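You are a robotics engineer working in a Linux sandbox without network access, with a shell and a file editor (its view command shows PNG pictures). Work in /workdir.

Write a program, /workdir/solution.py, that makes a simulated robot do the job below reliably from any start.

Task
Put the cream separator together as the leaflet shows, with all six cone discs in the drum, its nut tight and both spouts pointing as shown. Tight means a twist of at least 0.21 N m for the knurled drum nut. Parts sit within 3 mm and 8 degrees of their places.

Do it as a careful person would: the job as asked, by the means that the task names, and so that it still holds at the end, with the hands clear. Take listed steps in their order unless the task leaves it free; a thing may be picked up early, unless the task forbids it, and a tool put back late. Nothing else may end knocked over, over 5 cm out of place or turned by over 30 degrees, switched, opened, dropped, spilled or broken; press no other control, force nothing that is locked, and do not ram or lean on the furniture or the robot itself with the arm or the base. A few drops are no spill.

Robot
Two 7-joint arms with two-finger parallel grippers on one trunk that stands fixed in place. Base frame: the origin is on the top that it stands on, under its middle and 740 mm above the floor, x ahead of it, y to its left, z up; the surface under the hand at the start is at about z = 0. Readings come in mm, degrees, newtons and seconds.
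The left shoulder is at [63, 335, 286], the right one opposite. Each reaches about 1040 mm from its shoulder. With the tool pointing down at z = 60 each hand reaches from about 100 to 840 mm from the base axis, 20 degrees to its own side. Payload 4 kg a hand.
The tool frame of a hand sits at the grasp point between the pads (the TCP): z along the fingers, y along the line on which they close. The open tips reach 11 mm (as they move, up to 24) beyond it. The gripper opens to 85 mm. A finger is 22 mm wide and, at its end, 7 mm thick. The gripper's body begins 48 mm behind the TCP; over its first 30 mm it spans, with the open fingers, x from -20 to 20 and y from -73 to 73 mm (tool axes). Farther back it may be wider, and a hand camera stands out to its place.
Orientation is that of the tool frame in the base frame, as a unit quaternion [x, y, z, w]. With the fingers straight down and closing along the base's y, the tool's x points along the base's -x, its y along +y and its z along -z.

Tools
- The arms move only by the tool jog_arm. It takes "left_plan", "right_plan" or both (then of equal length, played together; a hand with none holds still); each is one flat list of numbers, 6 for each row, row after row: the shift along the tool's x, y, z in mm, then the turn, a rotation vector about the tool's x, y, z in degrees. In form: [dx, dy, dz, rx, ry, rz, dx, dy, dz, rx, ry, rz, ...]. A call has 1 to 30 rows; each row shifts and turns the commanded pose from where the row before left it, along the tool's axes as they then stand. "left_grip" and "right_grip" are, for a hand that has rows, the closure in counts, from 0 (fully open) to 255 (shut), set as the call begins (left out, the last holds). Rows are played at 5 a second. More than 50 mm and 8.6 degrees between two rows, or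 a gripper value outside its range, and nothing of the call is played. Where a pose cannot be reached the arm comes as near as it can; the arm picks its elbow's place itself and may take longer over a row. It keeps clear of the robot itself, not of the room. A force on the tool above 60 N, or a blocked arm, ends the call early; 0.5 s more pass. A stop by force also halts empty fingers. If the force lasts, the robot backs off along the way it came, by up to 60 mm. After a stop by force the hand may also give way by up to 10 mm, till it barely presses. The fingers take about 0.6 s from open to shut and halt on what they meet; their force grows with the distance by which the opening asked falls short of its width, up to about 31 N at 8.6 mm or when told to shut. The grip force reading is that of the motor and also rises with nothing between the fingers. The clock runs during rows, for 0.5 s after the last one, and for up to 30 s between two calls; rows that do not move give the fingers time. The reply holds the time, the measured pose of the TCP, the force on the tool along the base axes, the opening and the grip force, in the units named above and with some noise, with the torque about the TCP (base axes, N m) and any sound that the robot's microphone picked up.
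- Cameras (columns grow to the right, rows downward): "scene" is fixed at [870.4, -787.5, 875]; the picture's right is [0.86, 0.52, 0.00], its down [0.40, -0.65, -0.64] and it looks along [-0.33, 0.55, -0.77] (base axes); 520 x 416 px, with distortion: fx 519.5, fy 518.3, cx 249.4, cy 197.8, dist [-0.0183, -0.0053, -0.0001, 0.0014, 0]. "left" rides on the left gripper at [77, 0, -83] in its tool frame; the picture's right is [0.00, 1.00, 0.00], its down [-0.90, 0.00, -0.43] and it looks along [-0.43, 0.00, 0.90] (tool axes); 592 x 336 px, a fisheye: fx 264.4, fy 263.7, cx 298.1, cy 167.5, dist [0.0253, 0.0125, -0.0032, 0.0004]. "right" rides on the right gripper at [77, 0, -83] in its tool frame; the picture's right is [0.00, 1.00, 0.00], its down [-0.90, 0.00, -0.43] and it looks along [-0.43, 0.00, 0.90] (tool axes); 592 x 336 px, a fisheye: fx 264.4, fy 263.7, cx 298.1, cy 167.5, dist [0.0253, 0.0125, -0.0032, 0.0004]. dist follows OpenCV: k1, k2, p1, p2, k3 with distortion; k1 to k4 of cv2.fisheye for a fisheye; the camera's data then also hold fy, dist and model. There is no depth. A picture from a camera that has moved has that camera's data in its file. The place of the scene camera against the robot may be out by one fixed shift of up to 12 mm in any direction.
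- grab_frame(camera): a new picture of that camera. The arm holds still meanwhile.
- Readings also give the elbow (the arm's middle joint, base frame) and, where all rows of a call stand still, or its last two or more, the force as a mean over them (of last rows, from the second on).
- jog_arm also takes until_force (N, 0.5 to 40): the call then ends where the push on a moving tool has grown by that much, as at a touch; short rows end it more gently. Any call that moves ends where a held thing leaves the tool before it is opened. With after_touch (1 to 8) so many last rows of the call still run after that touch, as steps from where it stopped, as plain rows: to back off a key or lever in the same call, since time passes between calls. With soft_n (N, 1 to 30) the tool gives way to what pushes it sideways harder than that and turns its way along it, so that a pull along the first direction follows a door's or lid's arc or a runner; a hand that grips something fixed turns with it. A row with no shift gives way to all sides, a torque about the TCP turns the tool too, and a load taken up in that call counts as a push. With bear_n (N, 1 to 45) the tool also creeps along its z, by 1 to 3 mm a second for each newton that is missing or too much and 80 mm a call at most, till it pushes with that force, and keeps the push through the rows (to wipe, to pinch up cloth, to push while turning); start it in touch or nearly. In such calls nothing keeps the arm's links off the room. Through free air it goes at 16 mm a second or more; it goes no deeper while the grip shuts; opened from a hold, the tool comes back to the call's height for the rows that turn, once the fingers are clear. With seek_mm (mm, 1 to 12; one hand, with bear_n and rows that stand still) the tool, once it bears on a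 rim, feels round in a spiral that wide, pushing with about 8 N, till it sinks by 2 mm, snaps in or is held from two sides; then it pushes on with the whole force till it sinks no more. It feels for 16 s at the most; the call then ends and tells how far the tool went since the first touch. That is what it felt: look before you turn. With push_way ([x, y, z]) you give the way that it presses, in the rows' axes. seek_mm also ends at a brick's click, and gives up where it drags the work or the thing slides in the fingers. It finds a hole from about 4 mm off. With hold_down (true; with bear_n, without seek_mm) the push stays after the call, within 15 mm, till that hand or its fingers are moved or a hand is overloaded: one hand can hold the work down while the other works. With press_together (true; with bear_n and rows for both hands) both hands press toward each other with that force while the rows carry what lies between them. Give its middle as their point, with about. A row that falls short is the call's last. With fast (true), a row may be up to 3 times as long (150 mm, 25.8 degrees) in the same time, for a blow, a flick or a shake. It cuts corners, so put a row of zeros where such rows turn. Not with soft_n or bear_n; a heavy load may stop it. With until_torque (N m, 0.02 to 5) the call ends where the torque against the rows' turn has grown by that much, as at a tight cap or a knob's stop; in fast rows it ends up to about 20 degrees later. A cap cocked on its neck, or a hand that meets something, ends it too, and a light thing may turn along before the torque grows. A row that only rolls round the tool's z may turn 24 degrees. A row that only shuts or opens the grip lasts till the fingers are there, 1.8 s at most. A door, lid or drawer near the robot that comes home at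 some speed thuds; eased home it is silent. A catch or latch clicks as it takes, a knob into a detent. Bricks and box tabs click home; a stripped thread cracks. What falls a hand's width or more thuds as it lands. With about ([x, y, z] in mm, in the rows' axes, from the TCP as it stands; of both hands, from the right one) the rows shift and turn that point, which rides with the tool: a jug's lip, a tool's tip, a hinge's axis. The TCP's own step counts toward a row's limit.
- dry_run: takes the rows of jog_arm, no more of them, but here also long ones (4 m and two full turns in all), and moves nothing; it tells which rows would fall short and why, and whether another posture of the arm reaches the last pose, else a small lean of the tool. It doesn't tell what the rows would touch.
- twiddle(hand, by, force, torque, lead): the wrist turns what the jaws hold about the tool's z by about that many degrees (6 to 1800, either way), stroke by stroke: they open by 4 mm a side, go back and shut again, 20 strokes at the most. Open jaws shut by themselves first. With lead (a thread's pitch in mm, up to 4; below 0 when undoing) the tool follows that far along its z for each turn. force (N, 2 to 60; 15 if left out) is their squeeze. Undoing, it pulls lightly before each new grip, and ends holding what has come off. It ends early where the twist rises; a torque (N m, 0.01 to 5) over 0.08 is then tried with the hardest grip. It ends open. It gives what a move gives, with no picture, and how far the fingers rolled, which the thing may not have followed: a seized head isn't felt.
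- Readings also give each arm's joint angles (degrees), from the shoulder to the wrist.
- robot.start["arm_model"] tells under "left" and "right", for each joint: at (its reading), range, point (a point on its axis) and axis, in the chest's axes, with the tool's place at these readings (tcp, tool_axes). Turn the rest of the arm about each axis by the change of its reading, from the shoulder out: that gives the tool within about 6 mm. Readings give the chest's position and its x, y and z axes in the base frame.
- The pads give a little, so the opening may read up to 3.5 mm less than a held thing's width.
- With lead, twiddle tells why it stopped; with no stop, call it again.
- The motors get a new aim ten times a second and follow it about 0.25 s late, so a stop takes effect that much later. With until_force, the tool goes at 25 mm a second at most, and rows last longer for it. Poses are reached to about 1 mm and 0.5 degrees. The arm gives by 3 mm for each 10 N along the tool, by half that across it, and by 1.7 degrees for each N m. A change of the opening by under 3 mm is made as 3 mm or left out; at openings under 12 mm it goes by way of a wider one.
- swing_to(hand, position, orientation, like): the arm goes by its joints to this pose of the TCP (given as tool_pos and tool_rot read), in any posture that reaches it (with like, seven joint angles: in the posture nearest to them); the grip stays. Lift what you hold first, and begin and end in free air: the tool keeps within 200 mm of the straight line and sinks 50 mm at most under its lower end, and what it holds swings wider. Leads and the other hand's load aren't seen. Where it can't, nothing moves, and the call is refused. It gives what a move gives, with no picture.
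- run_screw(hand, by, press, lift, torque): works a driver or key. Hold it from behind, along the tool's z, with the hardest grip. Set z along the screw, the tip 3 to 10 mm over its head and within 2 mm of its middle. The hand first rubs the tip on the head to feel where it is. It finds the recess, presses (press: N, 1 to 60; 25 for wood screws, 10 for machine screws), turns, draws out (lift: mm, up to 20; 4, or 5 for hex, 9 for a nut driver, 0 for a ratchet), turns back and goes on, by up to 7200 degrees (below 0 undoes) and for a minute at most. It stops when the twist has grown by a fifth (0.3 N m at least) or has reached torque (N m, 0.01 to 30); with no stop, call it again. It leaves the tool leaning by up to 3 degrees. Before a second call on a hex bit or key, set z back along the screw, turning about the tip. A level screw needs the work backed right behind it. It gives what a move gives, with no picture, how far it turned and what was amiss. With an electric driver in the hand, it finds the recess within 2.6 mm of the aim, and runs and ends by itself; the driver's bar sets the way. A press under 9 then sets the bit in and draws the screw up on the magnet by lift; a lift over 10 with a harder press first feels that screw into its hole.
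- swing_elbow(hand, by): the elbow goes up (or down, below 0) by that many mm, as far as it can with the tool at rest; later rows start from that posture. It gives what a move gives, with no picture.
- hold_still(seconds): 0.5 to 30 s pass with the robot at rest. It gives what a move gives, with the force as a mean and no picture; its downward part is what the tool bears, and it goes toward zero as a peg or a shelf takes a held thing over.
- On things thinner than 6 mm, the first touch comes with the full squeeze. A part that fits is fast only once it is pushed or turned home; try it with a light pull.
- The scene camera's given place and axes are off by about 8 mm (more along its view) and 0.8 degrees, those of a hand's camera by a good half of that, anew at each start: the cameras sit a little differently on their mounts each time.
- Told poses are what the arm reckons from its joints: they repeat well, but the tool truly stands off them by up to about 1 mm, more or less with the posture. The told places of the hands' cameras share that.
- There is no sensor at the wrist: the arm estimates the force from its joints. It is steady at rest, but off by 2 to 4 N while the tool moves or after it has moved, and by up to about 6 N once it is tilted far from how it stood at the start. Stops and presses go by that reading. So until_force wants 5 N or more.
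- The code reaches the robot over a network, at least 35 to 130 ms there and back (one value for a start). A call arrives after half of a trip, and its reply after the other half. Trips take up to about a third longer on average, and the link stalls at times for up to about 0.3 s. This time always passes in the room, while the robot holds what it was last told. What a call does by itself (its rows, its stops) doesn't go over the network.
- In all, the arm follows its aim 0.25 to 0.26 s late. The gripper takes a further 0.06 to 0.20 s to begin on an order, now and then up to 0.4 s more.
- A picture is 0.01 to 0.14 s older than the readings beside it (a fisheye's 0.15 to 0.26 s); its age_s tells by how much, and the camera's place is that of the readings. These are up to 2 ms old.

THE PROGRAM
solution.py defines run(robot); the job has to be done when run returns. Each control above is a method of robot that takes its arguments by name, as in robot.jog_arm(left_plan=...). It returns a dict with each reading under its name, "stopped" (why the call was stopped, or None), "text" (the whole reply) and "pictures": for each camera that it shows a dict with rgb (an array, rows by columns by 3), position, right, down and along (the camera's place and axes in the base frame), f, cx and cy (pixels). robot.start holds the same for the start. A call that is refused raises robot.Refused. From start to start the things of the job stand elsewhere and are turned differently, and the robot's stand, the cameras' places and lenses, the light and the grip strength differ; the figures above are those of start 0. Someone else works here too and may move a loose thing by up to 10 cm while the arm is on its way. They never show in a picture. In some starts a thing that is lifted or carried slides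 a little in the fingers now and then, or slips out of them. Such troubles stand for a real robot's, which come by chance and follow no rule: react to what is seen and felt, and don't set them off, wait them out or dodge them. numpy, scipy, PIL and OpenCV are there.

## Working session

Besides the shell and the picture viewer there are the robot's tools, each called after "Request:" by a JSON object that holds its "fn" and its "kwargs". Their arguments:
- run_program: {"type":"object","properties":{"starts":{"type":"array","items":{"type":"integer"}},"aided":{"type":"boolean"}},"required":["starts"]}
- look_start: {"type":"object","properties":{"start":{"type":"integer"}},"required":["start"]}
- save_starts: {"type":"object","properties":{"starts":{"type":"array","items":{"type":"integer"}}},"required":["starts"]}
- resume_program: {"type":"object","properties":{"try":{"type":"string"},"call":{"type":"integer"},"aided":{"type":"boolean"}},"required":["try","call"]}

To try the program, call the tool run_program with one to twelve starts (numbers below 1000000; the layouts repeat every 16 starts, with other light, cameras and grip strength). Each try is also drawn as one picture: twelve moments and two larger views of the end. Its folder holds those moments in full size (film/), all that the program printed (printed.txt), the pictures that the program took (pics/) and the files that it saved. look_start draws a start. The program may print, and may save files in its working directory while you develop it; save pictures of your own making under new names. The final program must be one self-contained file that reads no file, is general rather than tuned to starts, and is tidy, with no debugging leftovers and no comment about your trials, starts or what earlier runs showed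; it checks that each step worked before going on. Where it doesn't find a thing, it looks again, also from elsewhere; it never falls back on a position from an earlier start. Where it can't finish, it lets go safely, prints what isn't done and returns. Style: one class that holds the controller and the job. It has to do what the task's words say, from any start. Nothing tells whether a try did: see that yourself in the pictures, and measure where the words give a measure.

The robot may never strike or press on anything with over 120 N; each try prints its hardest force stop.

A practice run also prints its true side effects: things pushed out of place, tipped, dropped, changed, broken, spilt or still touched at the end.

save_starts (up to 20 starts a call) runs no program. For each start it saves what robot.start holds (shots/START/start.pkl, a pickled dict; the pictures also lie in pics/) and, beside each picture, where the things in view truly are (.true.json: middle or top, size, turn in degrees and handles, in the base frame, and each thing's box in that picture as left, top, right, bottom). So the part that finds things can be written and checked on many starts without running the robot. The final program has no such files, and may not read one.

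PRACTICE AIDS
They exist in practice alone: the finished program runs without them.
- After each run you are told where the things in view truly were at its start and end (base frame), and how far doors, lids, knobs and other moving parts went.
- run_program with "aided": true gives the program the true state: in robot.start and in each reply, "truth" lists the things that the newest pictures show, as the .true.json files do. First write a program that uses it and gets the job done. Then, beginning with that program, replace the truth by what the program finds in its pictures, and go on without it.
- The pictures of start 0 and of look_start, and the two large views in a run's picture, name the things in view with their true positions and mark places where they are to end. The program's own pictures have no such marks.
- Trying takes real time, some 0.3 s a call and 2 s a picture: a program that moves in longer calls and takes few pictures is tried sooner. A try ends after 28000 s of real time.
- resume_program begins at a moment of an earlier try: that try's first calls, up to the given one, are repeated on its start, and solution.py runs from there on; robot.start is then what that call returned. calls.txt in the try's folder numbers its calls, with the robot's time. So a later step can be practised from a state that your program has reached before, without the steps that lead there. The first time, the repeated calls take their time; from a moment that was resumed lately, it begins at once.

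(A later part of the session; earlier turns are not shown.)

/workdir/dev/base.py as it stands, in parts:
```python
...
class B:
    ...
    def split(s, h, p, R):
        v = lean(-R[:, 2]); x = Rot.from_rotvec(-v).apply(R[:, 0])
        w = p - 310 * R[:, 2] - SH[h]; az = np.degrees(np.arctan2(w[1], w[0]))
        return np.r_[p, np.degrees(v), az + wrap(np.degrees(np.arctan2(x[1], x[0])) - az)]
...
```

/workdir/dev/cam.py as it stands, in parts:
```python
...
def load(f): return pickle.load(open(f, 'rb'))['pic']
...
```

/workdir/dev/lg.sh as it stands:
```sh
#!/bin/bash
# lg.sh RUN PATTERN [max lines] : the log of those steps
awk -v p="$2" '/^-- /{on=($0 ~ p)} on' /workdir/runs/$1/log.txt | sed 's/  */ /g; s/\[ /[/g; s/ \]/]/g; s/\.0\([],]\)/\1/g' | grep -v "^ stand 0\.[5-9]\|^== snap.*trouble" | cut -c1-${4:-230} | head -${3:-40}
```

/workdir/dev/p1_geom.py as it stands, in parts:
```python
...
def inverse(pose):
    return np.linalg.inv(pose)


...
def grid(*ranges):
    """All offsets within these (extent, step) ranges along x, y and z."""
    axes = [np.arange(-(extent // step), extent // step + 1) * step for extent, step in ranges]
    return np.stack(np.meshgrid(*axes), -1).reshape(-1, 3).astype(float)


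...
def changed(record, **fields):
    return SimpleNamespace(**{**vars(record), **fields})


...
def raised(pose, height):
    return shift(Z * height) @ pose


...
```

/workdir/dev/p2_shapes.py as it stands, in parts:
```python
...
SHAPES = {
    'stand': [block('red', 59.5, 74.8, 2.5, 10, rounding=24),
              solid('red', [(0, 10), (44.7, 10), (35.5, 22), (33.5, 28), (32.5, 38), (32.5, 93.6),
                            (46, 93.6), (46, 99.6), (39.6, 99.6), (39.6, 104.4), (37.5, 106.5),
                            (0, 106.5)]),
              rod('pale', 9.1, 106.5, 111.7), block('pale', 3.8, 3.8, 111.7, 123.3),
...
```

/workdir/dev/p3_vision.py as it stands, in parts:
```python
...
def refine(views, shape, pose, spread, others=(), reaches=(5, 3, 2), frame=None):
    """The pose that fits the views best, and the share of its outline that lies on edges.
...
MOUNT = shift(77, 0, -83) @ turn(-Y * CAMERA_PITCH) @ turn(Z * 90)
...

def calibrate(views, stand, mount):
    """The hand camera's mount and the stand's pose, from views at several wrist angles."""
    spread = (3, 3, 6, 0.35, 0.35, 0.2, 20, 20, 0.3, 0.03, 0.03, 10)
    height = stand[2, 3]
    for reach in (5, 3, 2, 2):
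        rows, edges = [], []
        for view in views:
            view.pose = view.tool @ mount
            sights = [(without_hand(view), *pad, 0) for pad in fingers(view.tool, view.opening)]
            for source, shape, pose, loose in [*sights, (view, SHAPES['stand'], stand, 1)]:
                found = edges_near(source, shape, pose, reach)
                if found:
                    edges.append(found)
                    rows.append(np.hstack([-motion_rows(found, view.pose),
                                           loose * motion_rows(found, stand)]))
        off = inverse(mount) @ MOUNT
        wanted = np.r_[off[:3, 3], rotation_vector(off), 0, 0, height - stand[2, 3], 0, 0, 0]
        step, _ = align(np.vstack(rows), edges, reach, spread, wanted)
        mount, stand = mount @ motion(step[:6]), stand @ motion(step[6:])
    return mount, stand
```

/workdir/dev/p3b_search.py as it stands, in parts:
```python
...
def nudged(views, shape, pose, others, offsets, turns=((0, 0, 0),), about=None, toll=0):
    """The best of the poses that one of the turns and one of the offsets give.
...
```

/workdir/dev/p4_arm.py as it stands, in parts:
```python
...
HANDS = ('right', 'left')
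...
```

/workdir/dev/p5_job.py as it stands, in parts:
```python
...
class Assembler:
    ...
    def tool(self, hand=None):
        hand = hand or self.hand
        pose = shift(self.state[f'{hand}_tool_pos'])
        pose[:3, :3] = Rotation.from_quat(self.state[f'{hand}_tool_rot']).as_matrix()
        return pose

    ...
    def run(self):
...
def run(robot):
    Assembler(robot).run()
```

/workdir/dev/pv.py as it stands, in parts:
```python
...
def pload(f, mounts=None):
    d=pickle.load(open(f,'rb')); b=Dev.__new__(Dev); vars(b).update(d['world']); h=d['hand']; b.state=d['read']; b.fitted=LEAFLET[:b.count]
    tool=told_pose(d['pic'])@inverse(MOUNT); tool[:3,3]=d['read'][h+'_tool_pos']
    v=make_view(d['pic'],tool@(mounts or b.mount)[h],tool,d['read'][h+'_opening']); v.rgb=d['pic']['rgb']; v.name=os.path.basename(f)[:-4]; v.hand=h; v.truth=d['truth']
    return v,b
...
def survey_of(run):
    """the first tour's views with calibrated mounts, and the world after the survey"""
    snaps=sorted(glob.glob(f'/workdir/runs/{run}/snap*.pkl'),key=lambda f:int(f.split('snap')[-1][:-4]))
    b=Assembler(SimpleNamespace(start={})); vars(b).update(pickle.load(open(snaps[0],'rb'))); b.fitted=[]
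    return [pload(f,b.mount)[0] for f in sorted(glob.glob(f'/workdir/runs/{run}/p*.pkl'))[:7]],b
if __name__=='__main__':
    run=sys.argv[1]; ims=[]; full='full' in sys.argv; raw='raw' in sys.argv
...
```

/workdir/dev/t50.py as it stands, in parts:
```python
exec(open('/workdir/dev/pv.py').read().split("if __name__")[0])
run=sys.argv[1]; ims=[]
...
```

View /workdir/v/a.png

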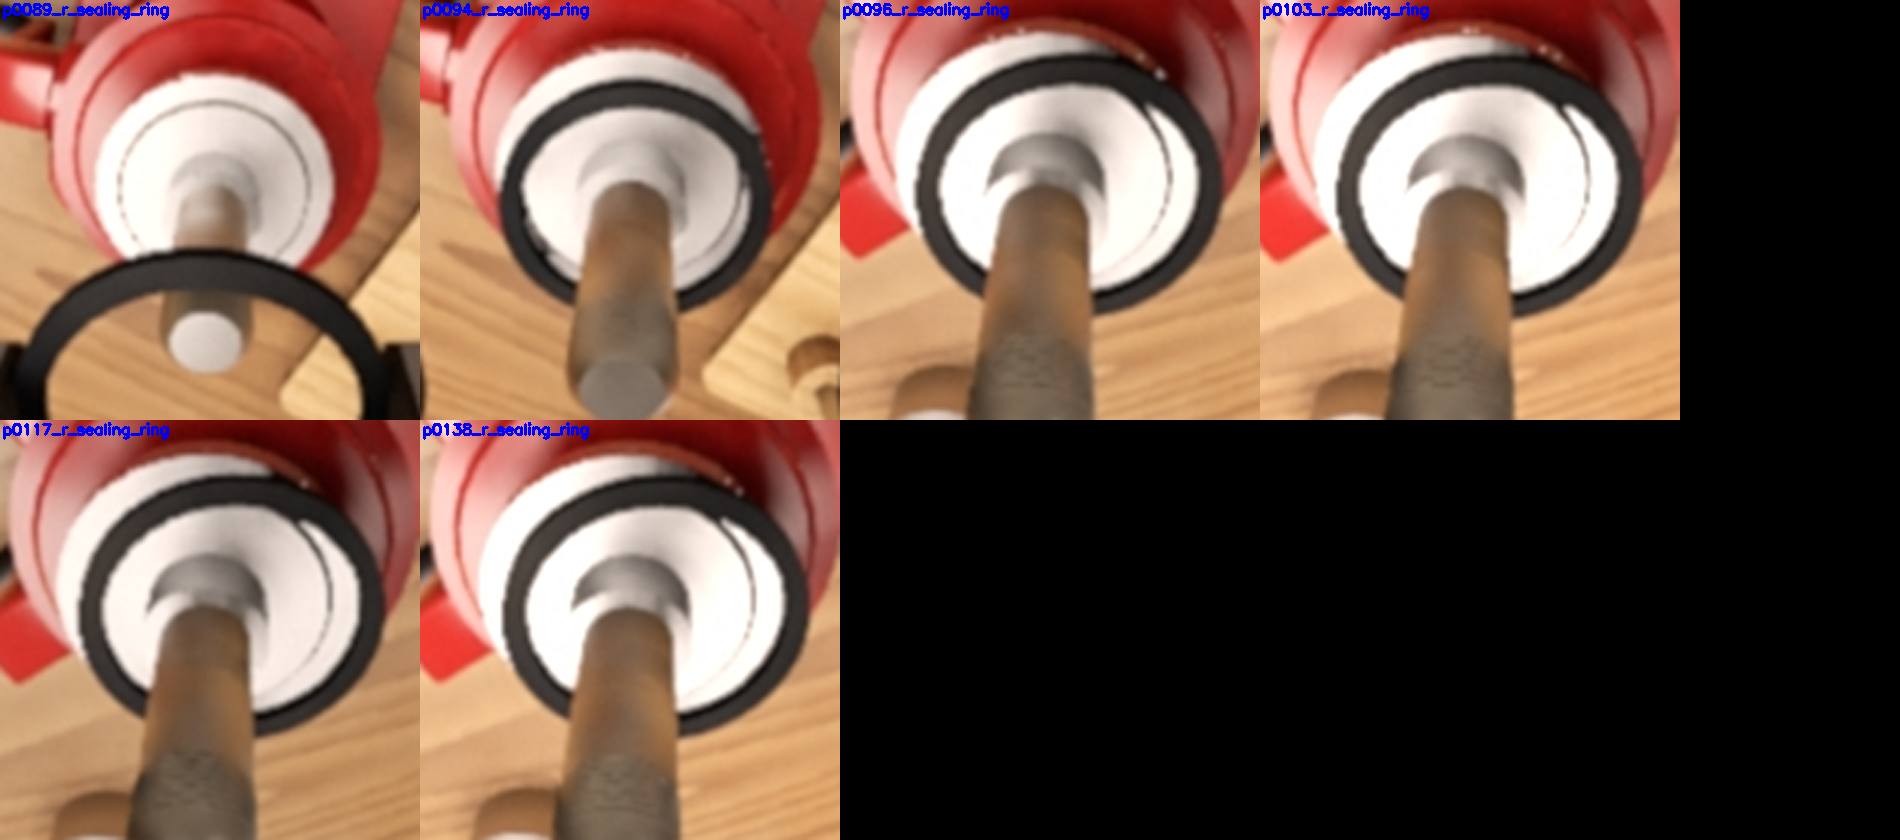

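```bash
cd /workdir/dev; ./lg.sh 054_start151 "disc" 400 190 | grep -v "^ \[\]\|^ stand\|^== \|^ trouble" | head -120
```

```text
-- 3 cone disc
 plan right merit 53.5 wide 66 grip 48/-3 lean 0 [584.4 -228.2 39.5] z[0. 0.] yaw 12.2
 fit cone disc 0.64 [589.4 -229. 21.] z[-0. -0.] yaw -2.8
 moved 5.1 loc p0161_r_cone_disc []
 plan right merit 52.8 wide 66 grip 48/-3 lean 0 [589.4 -229. 39.4] z[0. 0.] yaw -17.8
 fit cone disc 0.65 [589.5 -229.9 20.9] z[-0. -0.] yaw -2.8
 moved 0.9 loc p0163_r_cone_disc []
 push short 0.8 off [0. 0.3 0.8] F [0.8, -1.3, -1.2] n 165
 shut 29.2
Trying again: the fingers did not close on the cone disc.
-- 3 cone disc
 plan right merit 52.7 wide 66 grip 48/-3 lean 0 [589.5 -229.9 39.3] z[0. 0.] yaw 42.2
 fit cone disc 0.57 [590.5 -228.4 20.8] z[0. -0.] yaw -2.8
 moved 1.8 loc p0172_r_cone_disc []
 push short -0.1 off [0. 0.8 -0.1] F [-2.1, -2.2, 0.7] n 174
 shut 29.6
Trying again: the fingers did not close on the cone disc.
-- 3 cone disc
 plan right merit 52.0 wide 66 grip 48/-3 lean 0 [590.5 -228.4 39.2] z[-0. 0.] yaw -47.8
 fit cone disc 0.62 [590. -230.3 20.7] z[0. -0.] yaw -2.8
 moved 1.9 loc p0180_r_cone_disc []
 push short -0.7 off [-0.4 -0.3 -0.7] F [-1.7, 0.5, 0.1] n 182
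 shut 40.8
Trying again: the fingers did not close on the cone disc.
-- 3 cone disc
 plan right merit 50.5 wide 66 grip 48/-3 lean 0 [590. -230.3 39.1] z[-0. 0.] yaw 132.2
 fit cone disc 0.54 [593. -228.5 20.7] z[0. -0.] yaw -2.8
 moved 3.5 loc p0189_r_cone_disc []
 push short -0.2 off [-0.7 -0.6 -0.2] F [-1.4, 0.2, -0.7] n 191
 shut 44.0
 picked r pos [592.9, -228.7, 71.5] open 44.0 30.4 q [-6, 50, -31, 83, 28, 54, 100] elb -23 n 195
 held 0.49 d [1.1 0. 0.9] [-0.1 1.6 0.] open 44.0 p0197_r_cone_disc [] [519.3 -85.9 208.8]
 push short -1.1 off [-0.1 -0.7 -1.1] F [-1, -0.1, -2.2] n 200
 check 0.60 [-0.4 -0.3 -0.] z[0.1 -0.2] yaw 0.0 misfit 0.5 p0203_r_cone_disc []
-- 4 cone disc
 plan right merit 53.4 wide 66 grip 48/-3 lean 0 [580.2 -313.1 39.5] z[0. 0.] yaw -2.8
 fit cone disc 0.63 [586.3 -312.4 21.] z[-0. -0.] yaw -2.8
 moved 6.1 loc p0205_r_cone_disc []
 plan right merit 52.9 wide 66 grip 48/-3 lean 0 [586.3 -312.4 39.4] z[0. 0.] yaw 27.2
 fit cone disc 0.55 [586.8 -312.3 20.9] z[0. -0.] yaw -2.8
 moved 0.5 loc p0207_r_cone_disc []
 push short -0.0 off [-0.7 -0.1 -0.] F [-0.1, 0.5, 0.7] n 209
 shut 41.2
Trying again: the fingers did not close on the cone disc.
-- 4 cone disc
 plan right merit 52.6 wide 66 grip 48/-3 lean 0 [586.8 -312.3 39.3] z[-0. 0.] yaw -32.8
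 fit cone disc 0.64 [587.6 -314.4 20.8] z[0. -0.] yaw -2.8
 moved 2.3 loc p0214_r_cone_disc []
 push short 0.6 off [-1.3 0.4 0.6] F [-0.5, 0.7, -0.4] n 216
 shut 30.4
Trying again: the fingers did not close on the cone disc.
-- 4 cone disc
 plan right merit 50.4 wide 66 grip 48/-3 lean 0 [587.6 -314.4 39.2] z[-0. 0.] yaw -2.8
 fit cone disc 0.65 [590.9 -312.5 20.8] z[0. -0.] yaw -2.8
 moved 3.8 loc p0223_r_cone_disc []
 push short -0.3 off [-0.4 0. -0.3] F [-0.4, -0.6, -0.7] n 225
 shut 29.2
Trying again: the fingers did not close on the cone disc.
-- 4 cone disc
 plan right merit 39.4 wide 66 grip 48/-3 lean 0 [590.9 -312.5 39.2] z[-0. 0.] yaw -2.8
 fit cone disc 0.72 [589.5 -314.2 20.7] z[0. -0.] yaw -2.8
 moved 2.2 loc p0230_r_cone_disc []
 push short -0.4 off [-0.1 -0.4 -0.4] F [-2.3, -0.6, -0.5] n 232
 shut 44.0
 picked r pos [589.7, -314.9, 71.3] open 44.0 30.4 q [1, 44, 0, 86, 0, 48, -5] elb -1 n 234
 held 0.51 d [-1.2 1. 2.3] [-5.8 0.2 6.] open 44.0 p0236_r_cone_disc [] [518.2 -88. 207.1]
 held 0.50 d [-0. 0. 0.1] [0.1 0.4 -0.] open 44.0 p0239_r_cone_disc [] [520.1 -87.4 202.1]
 push short 1.0 off [0.1 0.3 1.] F [-1.2, 0.4, 1.2] n 242
 check 0.50 [-0.5 -0. -0.3] z[0.3 0.2] yaw -0.0 misfit 0.6 p0245_r_cone_disc []
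-- 5 cone disc
 plan right merit 53.4 wide 66 grip 48/-3 lean 0 [576.1 -398. 39.5] z[0. 0.] yaw -2.8
 fit cone disc 0.71 [583.5 -397.6 21.] z[-0. -0.] yaw -2.8
 moved 7.4 loc p0247_r_cone_disc []
 plan right merit 52.9 wide 66 grip 48/-3 lean 0 [583.5 -397.6 39.4] z[0. 0.] yaw -32.8
 fit cone disc 0.62 [584.5 -398. 20.9] z[-0. -0.] yaw -2.8
 moved 1.0 loc p0249_r_cone_disc []
 push short -0.7 off [-0.1 0.3 -0.7] F [-0.1, -1.9, -0.1] n 251
 shut 30.0
Trying again: the fingers did not close on the cone disc.
-- 5 cone disc
 plan right merit 42.4 wide 66 grip 48/-3 lean 0 [584.5 -398. 39.3] z[0. 0.] yaw -2.8
 fit cone disc 0.66 [585. -398.3 20.8] z[-0. -0.] yaw -2.8
 moved 0.7 loc p0257_r_cone_disc []
 push short 0.1 off [-0.3 0.1 0.1] F [-3.1, -0.6, 0.3] n 259
 shut 28.0
Trying again: the fingers did not close on the cone disc.
-- 5 cone disc
 plan right merit 39.4 wide 66 grip 48/-3 lean 0 [585. -398.3 39.2] z[0. 0.] yaw -2.8
 fit cone disc 0.69 [585. -398.6 20.7] z[-0. -0.] yaw -2.8
 moved 0.3 loc p0264_r_cone_disc []
 push short -0.7 off [-0.5 -0.1 -0.7] F [-2.1, -0.8, -0.9] n 266
 shut 44.0
 picked r pos [585.4, -398.2, 71] open 44.0 30.3 q [-7, 44, 0, 86, 0, 49, 5] elb -2 n 270
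 held 0.50 d [-1.5 -1.1 2.6] [2.8 -0.2 3.] open 44.0 p0272_r_cone_disc [] [517.2 -86.3 207.3]
 held 0.53 d [-0.6 0.1 0.4] [-0.3 -0.8 -0.] open 44.0 p0274_r_cone_disc [] [518.8 -87.4 201.7]
 push short -0.7 off [0. -0.2 -0.7] F [-0.7, 0.3, 0.6] n 276
 check 0.48 [-0. -0.1 -1.2] z[-0.6 1.4] yaw -0.0 misfit 1.2 p0279_r_cone_disc []
-- 6 cone disc
 plan right merit 53.4 wide 66 grip 48/-3 lean 0 [664.3 -232.1 39.5] z[0. 0.] yaw 12.2
 fit cone disc 0.57 [674. -234.1 21.] z[-0. -0.] yaw -2.8
 moved 10.0 loc p0281_r_cone_disc []
 plan right merit 44.8 wide 66 grip 48/-3 lean 0 [674. -234.1 39.4] z[0. 0.] yaw -17.8
 fit cone disc 0.61 [674.5 -235.4 20.9] z[-0. -0.] yaw -2.8
 moved 1.4 loc p0283_r_cone_disc []
 push short 0.4 off [0. 0.3 0.4] F [-1.4, -1.8, 0.9] n 285
 shut 24.4
Trying again: the fingers did not close on the cone disc.
-- 6 cone disc
 plan right merit 42.1 wide 66 grip 48/-3 lean 0 [674.5 -235.4 39.3] z[0. 0.] yaw 147.2
 fit cone disc 0.50 [674. -233.7 20.8] z[-0. -0.] yaw -2.8
 moved 1.8 loc p0290_r_cone_disc []
 push short -0.5 off [0.4 -0.2 -0.5] F [-2.2, -0.5, -1.1] n 292
 shut 47.2
 picked r pos [674, -234.4, 70.5] open 47.2 30.3 q [-5, 59, -32, 62, 30, 66, 120] elb -25 n 296
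 held 0.56 d [-2.9 -0.1 4.5] [0.5 -0.7 0.] open 47.2 p0298_r_cone_disc [] [516.7 -86.6 204.6]
 held 0.61 d [0.2 -0. -0.2] [0.3 0.1 0.] open 47.2 p0300_r_cone_disc [] [519.3 -86.7 201.8]
 push short -0.3 off [0.7 0.1 -0.3] F [-1.8, -0.1, 0.3] n 301
 check 0.48 [-0.7 0.2 -1.4] z[0.7 1.8] yaw -0.0 misfit 1.6 p0304_r_cone_disc []
-- 7 cone disc
 plan right merit 53.4 wide 66 grip 48/-3 lean 0 [660.1 -317. 39.5] z[0. 0.] yaw -2.8
```

```bash
cd /workdir/runs; for r in 046_* 049_* 053_* 054_*; do echo -n "${r/_start/:} "; awk '/^-- /{on=($0 ~ /disc/)} on' $r/log.txt | grep "picked\|^  shut" | sed -E 's/.*shut ([0-9.]+).*/\1/; s/.*open [0-9.]+ ([0-9]+).*/(\1)/' | tr '\n' ' ' | cut -c1-130; echo; done; grep "cal " 054_start151/log.txt; grep -h "cal right" 054_start15[0-9]/log.txt | cut -c1-110
```

```text
046:102 47.7 (33) 45.4 (33) 46.1 (33) 47.7 (34) 45.4 (33) 46.1 (9) 

046:103 44.1 (42) 47.5 (43) 47.5 (42) 45.6 (42) 47.5 (42) 47.5 (42) 

046:104 47.7 (26) 47.7 (27) 45.6 (26) 47.7 (26) 47.7 (26) 45.6 (26) 

046:105 47.6 (30) 47.6 (29) 45.5 (30) 47.6 (29) 47.6 (30) 45.8 (29) 

046:106 46.0 (28) 47.6 (28) 47.6 (29) 46.0 (28) 47.6 (28) 47.6 (29) 

046:107 45.6 (40) 47.5 (39) 46.0 (39) 45.6 (39) 47.5 (39) 47.5 (39) 

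046:108 45.6 (37) 45.6 (37) 47.6 (38) 45.6 (37) 45.6 (37) 47.6 (38) 

046:109 45.6 (27) 45.6 (27) 46.0 (27) 47.6 (27) 46.0 (27) 45.6 (27) 

046:110 45.6 (41) 47.5 (41) 45.9 (41) 47.5 (41) 47.5 (41) 45.6 (42) 

046:111 45.9 (22) 47.5 (22) 47.5 (22) 45.9 (22) 47.5 (22) 47.5 (23) 

046:112 47.6 (25) 46.0 (26) 46.0 (25) 47.6 (25) 47.6 (25) 46.0 (25) 

046:113 45.6 (20) 47.6 (21) 47.6 (21) 45.6 (20) 47.6 (20) 47.6 (20) 

049:114 47.6 (39) 43.9 (39) 43.9 (39) 47.6 (39) 44.5 (39) 43.9 (39) 

049:115 47.6 (32) 47.6 (32) 46.0 (32) 47.6 (32) 47.6 (32) 45.5 (33) 

049:116 46.1 (34) 47.5 (35) 46.1 (34) 45.5 (35) 47.5 (34) 47.5 (34) 

049:117 44.5 (36) 47.5 (36) 44.1 (36) 44.1 (36) 47.5 (36) 47.5 (36) 

049:118 47.6 (27) 44.4 (27) 45.6 (27) 47.6 (27) 44.4 (27) 44.0 (28) 

049:119 45.6 (33) 47.5 (33) 47.5 (33) 46.0 (33) 47.5 (33) 47.5 (33) 

049:120 47.6 (38) 47.6 (37) 44.5 (38) 47.6 (37) 47.6 (37) 44.5 (37) 

049:121 47.5 (25) 47.5 (24) 46.0 (24) 47.5 (0) 47.5 (25) 46.0 (24) 

049:122 45.6 (41) 47.6 (42) 47.6 (41) 45.6 (41) 47.6 (41) 47.6 (41) 

049:123 45.5 (40) 47.6 (39) 45.5 (39) 46.1 (40) 47.6 (39) 47.6 (39) 

049:124 46.0 (33) 46.0 (33) 47.6 (33) 46.0 (33) 45.6 (34) 47.6 (33) 

049:125 46.0 (42) 44.4 (41) 44.4 (41) 47.5 (41) 46.0 (41) 44.4 (41) 

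053:138 
053:139 
053:140 
053:141 
053:142 
053:143 
053:144 
053:145 
053:146 
053:147 
053:148 
053:149 
054:150 47.6 (43) 45.6 (43) 46.0 (43) 47.6 (43) 45.6 (43) 46.0 (43) 

054:151 29.2 29.6 40.8 44.0 (30) 41.2 30.4 29.2 44.0 (30) 30.0 28.0 44.0 (30) 24.4 47.2 (30) 14.8 14.8 24.0 26.0 46.8 (31) 14.8 14.8 43.6 

054:152 47.7 (44) 47.7 (44) 45.9 (45) 47.7 (44) 47.7 (45) 45.9 (44) 

054:153 47.6 (32) 47.6 (31) 45.5 (31) 47.6 (32) 47.6 (32) 45.5 (31) 

054:154 45.9 (35) 47.7 (35) 47.7 (35) 45.6 (34) 47.7 (34) 47.7 (34) 

054:155 45.5 (36) 47.5 (36) 46.0 (36) 45.5 (36) 47.5 (36) 47.5 (36) 

054:156 44.5 (36) 44.0 (36) 47.7 (36) 44.5 (36) 44.0 (36) 47.7 (36) 

054:157 46.1 (22) 46.1 (23) 45.5 (22) 47.5 (23) 46.1 (21) 45.5 (22) 

054:158 45.9 (33) 47.6 (34) 45.9 (33) 47.6 (34) 47.6 (34) 45.9 (33) 

054:159 45.6 (20) 47.6 (20) 46.0 (20) 46.0 (20) 47.6 (20) 47.6 (20) 

054:160 47.7 (23) 45.6 (24) 46.1 (23) 47.7 (24) 47.7 (23) 46.1 (23) 

054:161 45.9 (30) 47.7 (30) 47.7 (30) 45.9 (30) 47.7 (31) 47.7 (30) 

  cal right 0.47 [ 5.02 -1.07  1.57] [-0.83  0.35  0.03] [519.3 -86.9  -0.5] z[0. 0.] yaw 104.8 []
  cal left 0.50 [-1.19 -3.72 -1.89] [-0.46  0.17 -0.01] [522.7 -86.   -0.4] z[0. 0.] yaw 104.3 []
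  cal right 0.58 [ 2.03 -0.55  4.74] [-0.49 -0.23 -0.11] [ 520.9 -180.9    0.2] z[ 0. -0.] yaw 80.9 []
  cal right 0.47 [ 5.02 -1.07  1.57] [-0.83  0.35  0.03] [519.3 -86.9  -0.5] z[0. 0.] yaw 104.8 []
  cal right 0.69 [2.27 1.41 7.08] [-0.26  0.33  0.27] [ 535.3 -185.8   -0.1] z[ 0. -0.] yaw 83.3 []
  cal right 0.58 [-7.74  2.01 -1.88] [-0.1   0.28  0.15] [ 517.6 -185.2    0. ] z[-0. -0.] yaw 95.1 []
  cal right 0.60 [-4.45  1.42  3.88] [-0.28 -0.01 -0.15] [520.9 -86.3   0.2] z[-0. -0.] yaw 89.4 []
  cal right 0.69 [ 0.93  1.11 -6.28] [-0.38  0.03 -0.09] [519.7 -86.   -0. ] z[ 0. -0.] yaw 89.8 []
  cal right 0.63 [  0.82   0.11 -10.96] [-0.04  0.87  0.22] [527.7  15.    0.2] z[ 0. -0.] yaw 86.3 []
  cal right 0.69 [-0.14  1.69 12.72] [-0.35 -0.2  -0.03] [ 520.1 -186.    -0. ] z[-0. -0.] yaw 90.1 []
  cal right 0.58 [-4.21 -1.14 -0.47] [-0.35 -0.08  0.1 ] [ 518.5 -137.4    0. ] z[-0. -0.] yaw 95.8 []
  cal right 0.58 [ 3.31 -0.25 -6.8 ] [-0.08  0.51  0.09] [530.1 -87.5   0.3] z[-0. -0.] yaw 91.1 []
```

```bash
cd /workdir/dev; export OMP_NUM_THREADS=1 OPENBLAS_NUM_THREADS=1; python3 pv.py 054_start151 163 172 197 236 272 298
```

```text
(no output)
```

View /workdir/v/a.png

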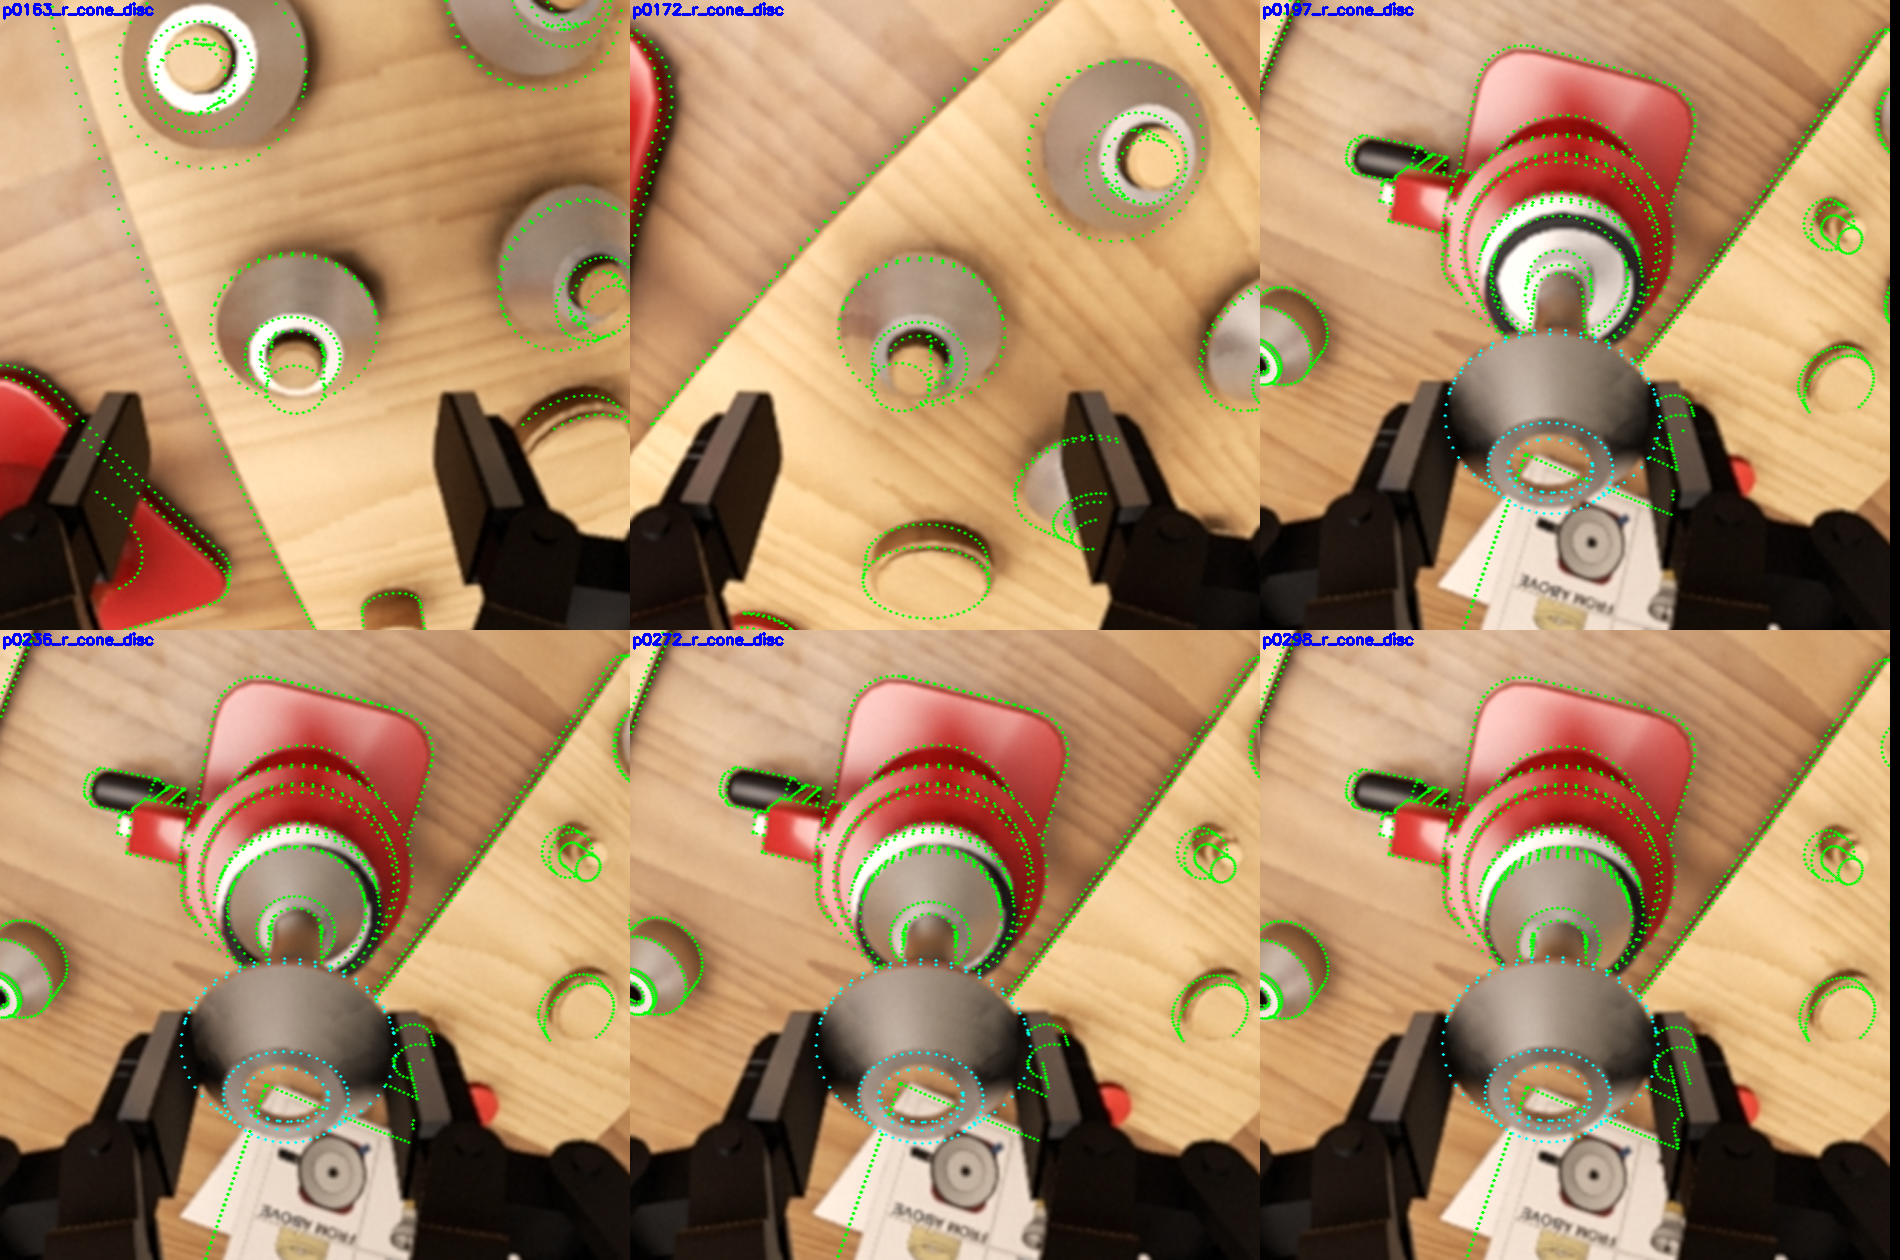

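```bash
cd /workdir/dev; export OMP_NUM_THREADS=1 OPENBLAS_NUM_THREADS=1; ./lg.sh 054_start151 "drum bottom|hood|nut|spout|chamber|float|tank|tap" 400 170 | grep "^--\|push\|held\|check\|plan\|stand" | cut -c1-130 | head -70
cat > t51.py <<'EOF'
"""free-height calibration"""
exec(open('/workdir/dev/pv.py').read().split("if __name__")[0])
from multiprocessing import Pool
import inspect
src=open('/workdir/dev/p3_vision.py').read(); src=src[src.index('def calibrate'):]
exec(src.replace('def calibrate','def calibrate_free').replace('20, 20, 0.3,','20, 20, 4,'))
def one(run):
    F=sorted(glob.glob(f'/workdir/runs/{run}/p*_survey.pkl')); out=run[-3:]
    snaps=sorted(glob.glob(f'/workdir/runs/{run}/snap*.pkl'),key=lambda f:int(f.split('snap')[-1][:-4])); W=pickle.load(open(snaps[0],'rb'))
    for h in HANDS:
        V=[pload(f)[0] for f in F[7:] if f'_{h[0]}_' in f][:3]
        st=raised(W['stand'],-W['stand'][2,3]); st=nudged([changed(v,pose=v.tool@W['mount'][h]) for v in V],SHAPES['stand'],st,(),grid((6,1),(6,1),(0,1)))
        for fn in (calibrate,calibrate_free):
            m,s=fn(V,st,W['mount'][h]); m,s=fn(V,s,m) if fn is calibrate_free else (m,s)
            sc=min(refine([v],SHAPES['stand'],s,[.01]*6,(),[2])[1] for v in V)
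            d=inverse(MOUNT)@m; out+=f' | {h[0]} {sc:.2f} z{s[2,3]:5.1f} m{d[2,3]:5.1f}'
    return out
with Pool(2) as P:
    for l in P.imap(one,[os.path.basename(r) for r in sorted(glob.glob('/workdir/runs/054_*')+glob.glob('/workdir/runs/049_*'))]): print(l)
EOF
python3 t51.py
```

```text
-- 1 drum bottom
 plan right merit 53.0 wide 34 grip 16/57 lean 0 [564.4 -475.3 81.6] z[-0. 0.] yaw -15.0
 push short 0.3 off [0.3 -0.4 0.3] F [-1.3, 0.2, 2.2] n 49
 held 0.54 d [0.4 -0.5 2.3] [0.5 -1. 3.] open 16.0 p0053_r_drum_bottom [] [523.3 -86.4 136.6]
 stand 0.49 d [-4.9 0.2 -0.3] yaw 104.2 []
 held 0.53 d [-0.1 -0.1 0.1] [0.1 -0. 0.] open 16.0 p0055_r_drum_bottom [] [517.9 -85.8 130.3]
 stand 0.46 d [-0. 0.2 -0.] yaw 104.2 []
 push short 9.3 off [0.7 0.2 9.3] F [-0.8, -1.2, -0.5] n 56
 push short -0.1 off [0. 0.2 -0.1] F [-0.7, -1.6, -0.1] n 58
 stand 0.49 d [0.2 0.1 0.] yaw 104.3 []
 check 0.62 [0.2 -0.7 -0.8] z[0.3 -1.3] yaw 0.0 misfit 1.9 p0061_r_drum_bottom []
-- 9 drum hood
 plan right merit 53.3 wide 76 grip 58.2/10 lean 0 [351.3 36.3 29.3] z[-0. -0.] yaw 45.0
 push short 0.5 off [0. -0.6 0.5] F [-3, -0.9, 2.1] n 507
 held 0.60 d [-0.6 -0.3 1.5] [0.2 -0.6 0.] open 58.0 p0513_r_drum_hood [] [519.5 -87.3 207.5]
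 stand 0.47 d [-0.7 0.3 0.1] yaw 104.7 []
 push short 1.8 off [-0.2 0.9 1.8] F [-0.8, -1.2, 3.2] n 516
 stand 0.48 d [0.1 -0. -0.1] yaw 104.6 []
 check 0.74 [0.3 0.7 0.6] z[0.2 -0.6] yaw 0.0 misfit 0.9 p0519_r_drum_hood []
-- 10 drum nut
 plan right merit 53.5 wide 46 grip 28.2/2 lean 0 [482.9 -492.3 25.9] z[0. 0.] yaw -20.0
 push short 0.5 off [0.3 0. 0.5] F [-3.2, -0.5, 1] n 523
 held 0.49 d [-0.1 -0.2 0.5] [0.1 -0.5 0.] open 28.0 p0527_r_drum_nut [] [519.2 -86.5 209.1]
 push short 10.0 off [1. 0.5 10.] F [-0.9, 1.2, -1.5] n 530
 check 0.75 [0.7 -0.4 6.9] z[0.8 -0.3] yaw 0.0 misfit 7.0 p0535_r_drum_nut []
 stand 0.47 d [1.4 0.1 0.1] yaw 104.7 []
 check 0.81 [-0.3 -0. -0.3] z[0. -0.2] yaw 0.0 misfit 0.4 p0579_r_drum_nut []
-- 11 skim milk spout
 plan left merit 52.9 wide 85 grip 79.4/62.5 lean 0 [650.2 213.5 85.4] z[-0. -0.] yaw -17.2
 push short 0.2 off [-0. 0.8 0.2] F [-1.3, 0.5, -0.8] n 584
 held 0.57 d [-0.5 0.1 -0.] [-0.1 -0.6 -0.2] open 77.6 p0590_l_skim_milk_spout [] [519.5 -88.3 208.7]
 stand 0.47 d [1.7 0.6 0.] yaw 104.4 []
 push short 1.8 off [0.7 0.2 1.8] F [-0.8, 0.3, 2.1] n 592
 check 0.90 [0.2 0.3 -0.1] z[-0. 0.1] yaw 0.6 misfit 0.7 p0595_l_skim_milk_spout []
-- 12 cream spout
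 plan left merit 53.3 wide 27 grip 8.9/29 lean 0 [532.5 139.7 63.7] z[0. -0.] yaw -16.2
 push short -0.2 off [-1.1 -0.7 -0.2] F [0.3, 2.1, 0] n 599
 held 0.59 d [-0.8 -0.5 -0.3] [0.5 -0.8 -0.6] open 9.2 p0604_l_cream_spout [] [521.9 -86.3 209.9]
 push short 1.9 off [1. -0.6 1.9] F [0, 0.9, 4] n 606
 check 0.67 [-0.1 -0.7 -0.1] z[0.1 -0.2] yaw -0.4 misfit 1.0 p0609_l_cream_spout []
-- 13 float chamber
 plan left merit 53.5 wide 27 grip 8.9/24 lean 0 [643.5 478.7 49.1] z[-1. -7.8] yaw 14.6
 push short -0.1 off [0.4 0.1 -0.1] F [-0.9, 1, -0.1] n 613
 held 0.54 d [2.6 -0.3 -0.8] [-1.2 0.4 -0.1] open 8.8 p0617_l_float_chamber [] [522.8 -87.9 222.4]
 held 0.55 d [0.1 0.2 0.] [-0.3 0.2 -0.] open 9.2 p0619_l_float_chamber [] [522.4 -87. 210.3]
 push short 1.7 off [0.3 -0.5 1.7] F [1.4, 0.8, 1] n 621
 check 0.63 [-0.6 0.7 1.4] z[-0.3 -0.] yaw 0.0 misfit 1.7 p0624_l_float_chamber []
-- 14 float
 plan right merit 52.8 wide 29 grip 11.4/15 lean 0 [389.3 -289. 49.8] z[0. -0.] yaw 15.0
 plan right merit 52.6 wide 29 grip 11.4/15 lean 0 [399.9 -288. 49.8] z[0. 0.] yaw 45.0
 push short -0.5 off [0.5 0.1 -0.5] F [-1, 1.2, 0.2] n 631
 held 0.54 d [0.6 0.1 0.3] [-0. 0.2 0.] open 11.6 p0635_r_float [] [522.8 -87.4 254.9]
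 push short 1.3 off [0.8 0.6 1.3] F [-1.7, -1, 4.3] n 638
 stand 0.49 d [0.1 0.1 -0.2] yaw 104.7 []
 check 0.63 [-0.2 0.2 -0.4] z[0.2 0.3] yaw -0.0 misfit 0.5 p0641_r_float []
-- 15 milk tank
 plan left merit 52.5 wide 24 grip 5.5/60 lean 6 [477.3 328.7 94.5] z[-0. 6.3] yaw 0.0
 push short 0.0 off [-1. -0.4 0.] F [-1, 1.7, -0.5] n 646
 held 0.51 d [1.7 -2.1 -1.2] [1. 1.2 0.] open 5.2 p0652_l_milk_tank [] [521.7 -90.4 252.8]
 push short 2.5 off [-0.3 -0.3 2.5] F [-1.7, 1.2, 3.2] n 654
 check 0.76 [0.2 0.6 -0.6] z[-0.4 0.4] yaw -0.0 misfit 1.1 p0657_l_milk_tank []
-- 16 tap
 plan right merit 47.3 wide 40 grip 21.6/77 lean 8 [423.8 -220.6 112.7] z[7.8 1.7] yaw 12.2
 plan right merit 47.0 wide 40 grip 21.6/77 lean 8 [436.1 -218.6 112.7] z[7.6 -2.4] yaw -17.8
 push short 0.2 off [-0. -0.1 0.2] F [-1.6, -0.2, -0.2] n 664
 held 0.51 d [0.1 -0. 0.3] [0. -0. 0.] open 21.2 p0668_r_tap [] [522.4 -88.4 277.1]
 held 0.52 d [-0.1 0. 0.2] [-0. -0. -0.] open 21.2 p0670_r_tap [] [518.8 -87.9 269.6]
 push short 1.8 off [-0.1 -0.6 1.8] F [-1.3, -0.1, 1.8] n 671
 check 0.57 [-0.8 -0.1 -0.2] z[-0.1 0.7] yaw -0.0 misfit 1.0 p0675_r_tap []
114 | r 0.67 z -0.1 m  6.3 | r 0.67 z -0.2 m  6.3 | l 0.59 z  0.0 m  3.8 | l 0.59 z  0.1 m  3.8
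115 | r 0.60 z -0.0 m  5.2 | r 0.60 z -0.1 m  5.2 | l 0.44 z  0.1 m  4.4 | l 0.45 z  0.3 m  4.4
116 | r 0.61 z  0.2 m -2.5 | r 0.61 z  0.8 m -2.6 | l 0.54 z  0.1 m  1.6 | l 0.54 z  0.4 m  1.5
117 | r 0.60 z  0.1 m -0.1 | r 0.59 z  0.4 m -0.1 | l 0.48 z  0.0 m -8.6 | l 0.48 z  0.2 m -8.6
118 | r 0.65 z  0.0 m  8.1 | r 0.65 z  0.1 m  8.1 | l 0.59 z -0.0 m 10.9 | l 0.59 z -0.1 m 10.9
119 | r 0.62 z  0.0 m -1.4 | r 0.62 z  0.1 m -1.4 | l 0.56 z  0.2 m  2.3 | l 0.56 z  0.6 m  2.2
120 | r 0.60 z  0.1 m -2.6 | r 0.60 z  0.3 m -2.7 | l 0.56 z  0.1 m  7.1 | l 0.56 z  0.4 m  7.1
121 | r 0.65 z  0.1 m-11.0 | r 0.65 z  0.6 m-11.1 | l 0.54 z  0.1 m  0.3 | l 0.54 z  0.2 m  0.3
122 | r 0.64 z  0.1 m -1.3 | r 0.64 z  0.2 m -1.4 | l 0.52 z  0.1 m  3.9 | l 0.52 z  0.3 m  3.9
123 | r 0.67 z  0.1 m  5.3 | r 0.67 z  0.3 m  5.3 | l 0.52 z  0.3 m -8.4 | l 0.54 z  1.1 m -8.5
124 | r 0.64 z  0.1 m -4.1 | r 0.64 z  0.2 m -4.1 | l 0.49 z  0.1 m  6.6 | l 0.49 z  0.4 m  6.6
125 | r 0.52 z -0.1 m -1.9 | r 0.53 z -0.7 m -1.9 | l 0.54 z  0.3 m -1.3 | l 0.54 z  1.0 m -1.5
150 | r 0.58 z  0.2 m  4.7 | r 0.59 z  0.7 m  4.7 | l 0.59 z  0.4 m -4.1 | l 0.60 z  1.4 m -4.2
151 | r 0.48 z -0.5 m  1.6 | r 0.51 z -3.6 m  1.7 | l 0.49 z -0.0 m -1.9 | l 0.49 z -0.2 m -1.9
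152 | r 0.69 z -0.0 m  7.1 | r 0.69 z -0.1 m  7.1 | l 0.57 z -0.2 m -6.5 | l 0.57 z -0.7 m -6.4
153 | r 0.58 z  0.0 m -1.9 | r 0.58 z  0.2 m -1.9 | l 0.51 z  0.2 m  2.6 | l 0.52 z  0.7 m  2.6
154 | r 0.60 z  0.1 m  3.9 | r 0.60 z  0.4 m  3.9 | l 0.54 z -0.1 m -2.8 | l 0.55 z -0.5 m -2.8
155 | r 0.69 z -0.0 m -6.3 | r 0.69 z -0.1 m -6.3 | l 0.55 z  0.1 m  2.0 | l 0.55 z  0.2 m  2.0
156 | r 0.64 z  0.2 m-11.0 | r 0.63 z  0.7 m-11.1 | l 0.56 z  0.1 m  4.9 | l 0.56 z  0.2 m  4.9
157 | r 0.69 z -0.0 m 12.7 | r 0.69 z -0.1 m 12.7 | l 0.49 z  0.1 m  0.6 | l 0.49 z  0.3 m  0.6
158 | r 0.58 z  0.1 m -0.5 | r 0.58 z  0.4 m -0.5 | l 0.47 z  0.0 m  3.8 | l 0.47 z  0.1 m  3.8
159 | r 0.58 z  0.2 m -6.8 | r 0.58 z  0.9 m -6.9 | l 0.60 z  0.1 m  8.1 | l 0.60 z  0.3 m  8.1
160 | r 0.64 z  0.1 m -1.4 | r 0.64 z  0.3 m -1.4 | l 0.57 z  0.1 m -3.7 | l 0.57 z  0.5 m -3.8
161 | r 0.62 z  0.1 m -0.2 | r 0.62 z  0.5 m -0.2 | l 0.52 z  0.1 m -1.1 | l 0.52 z  0.3 m -1.1
```

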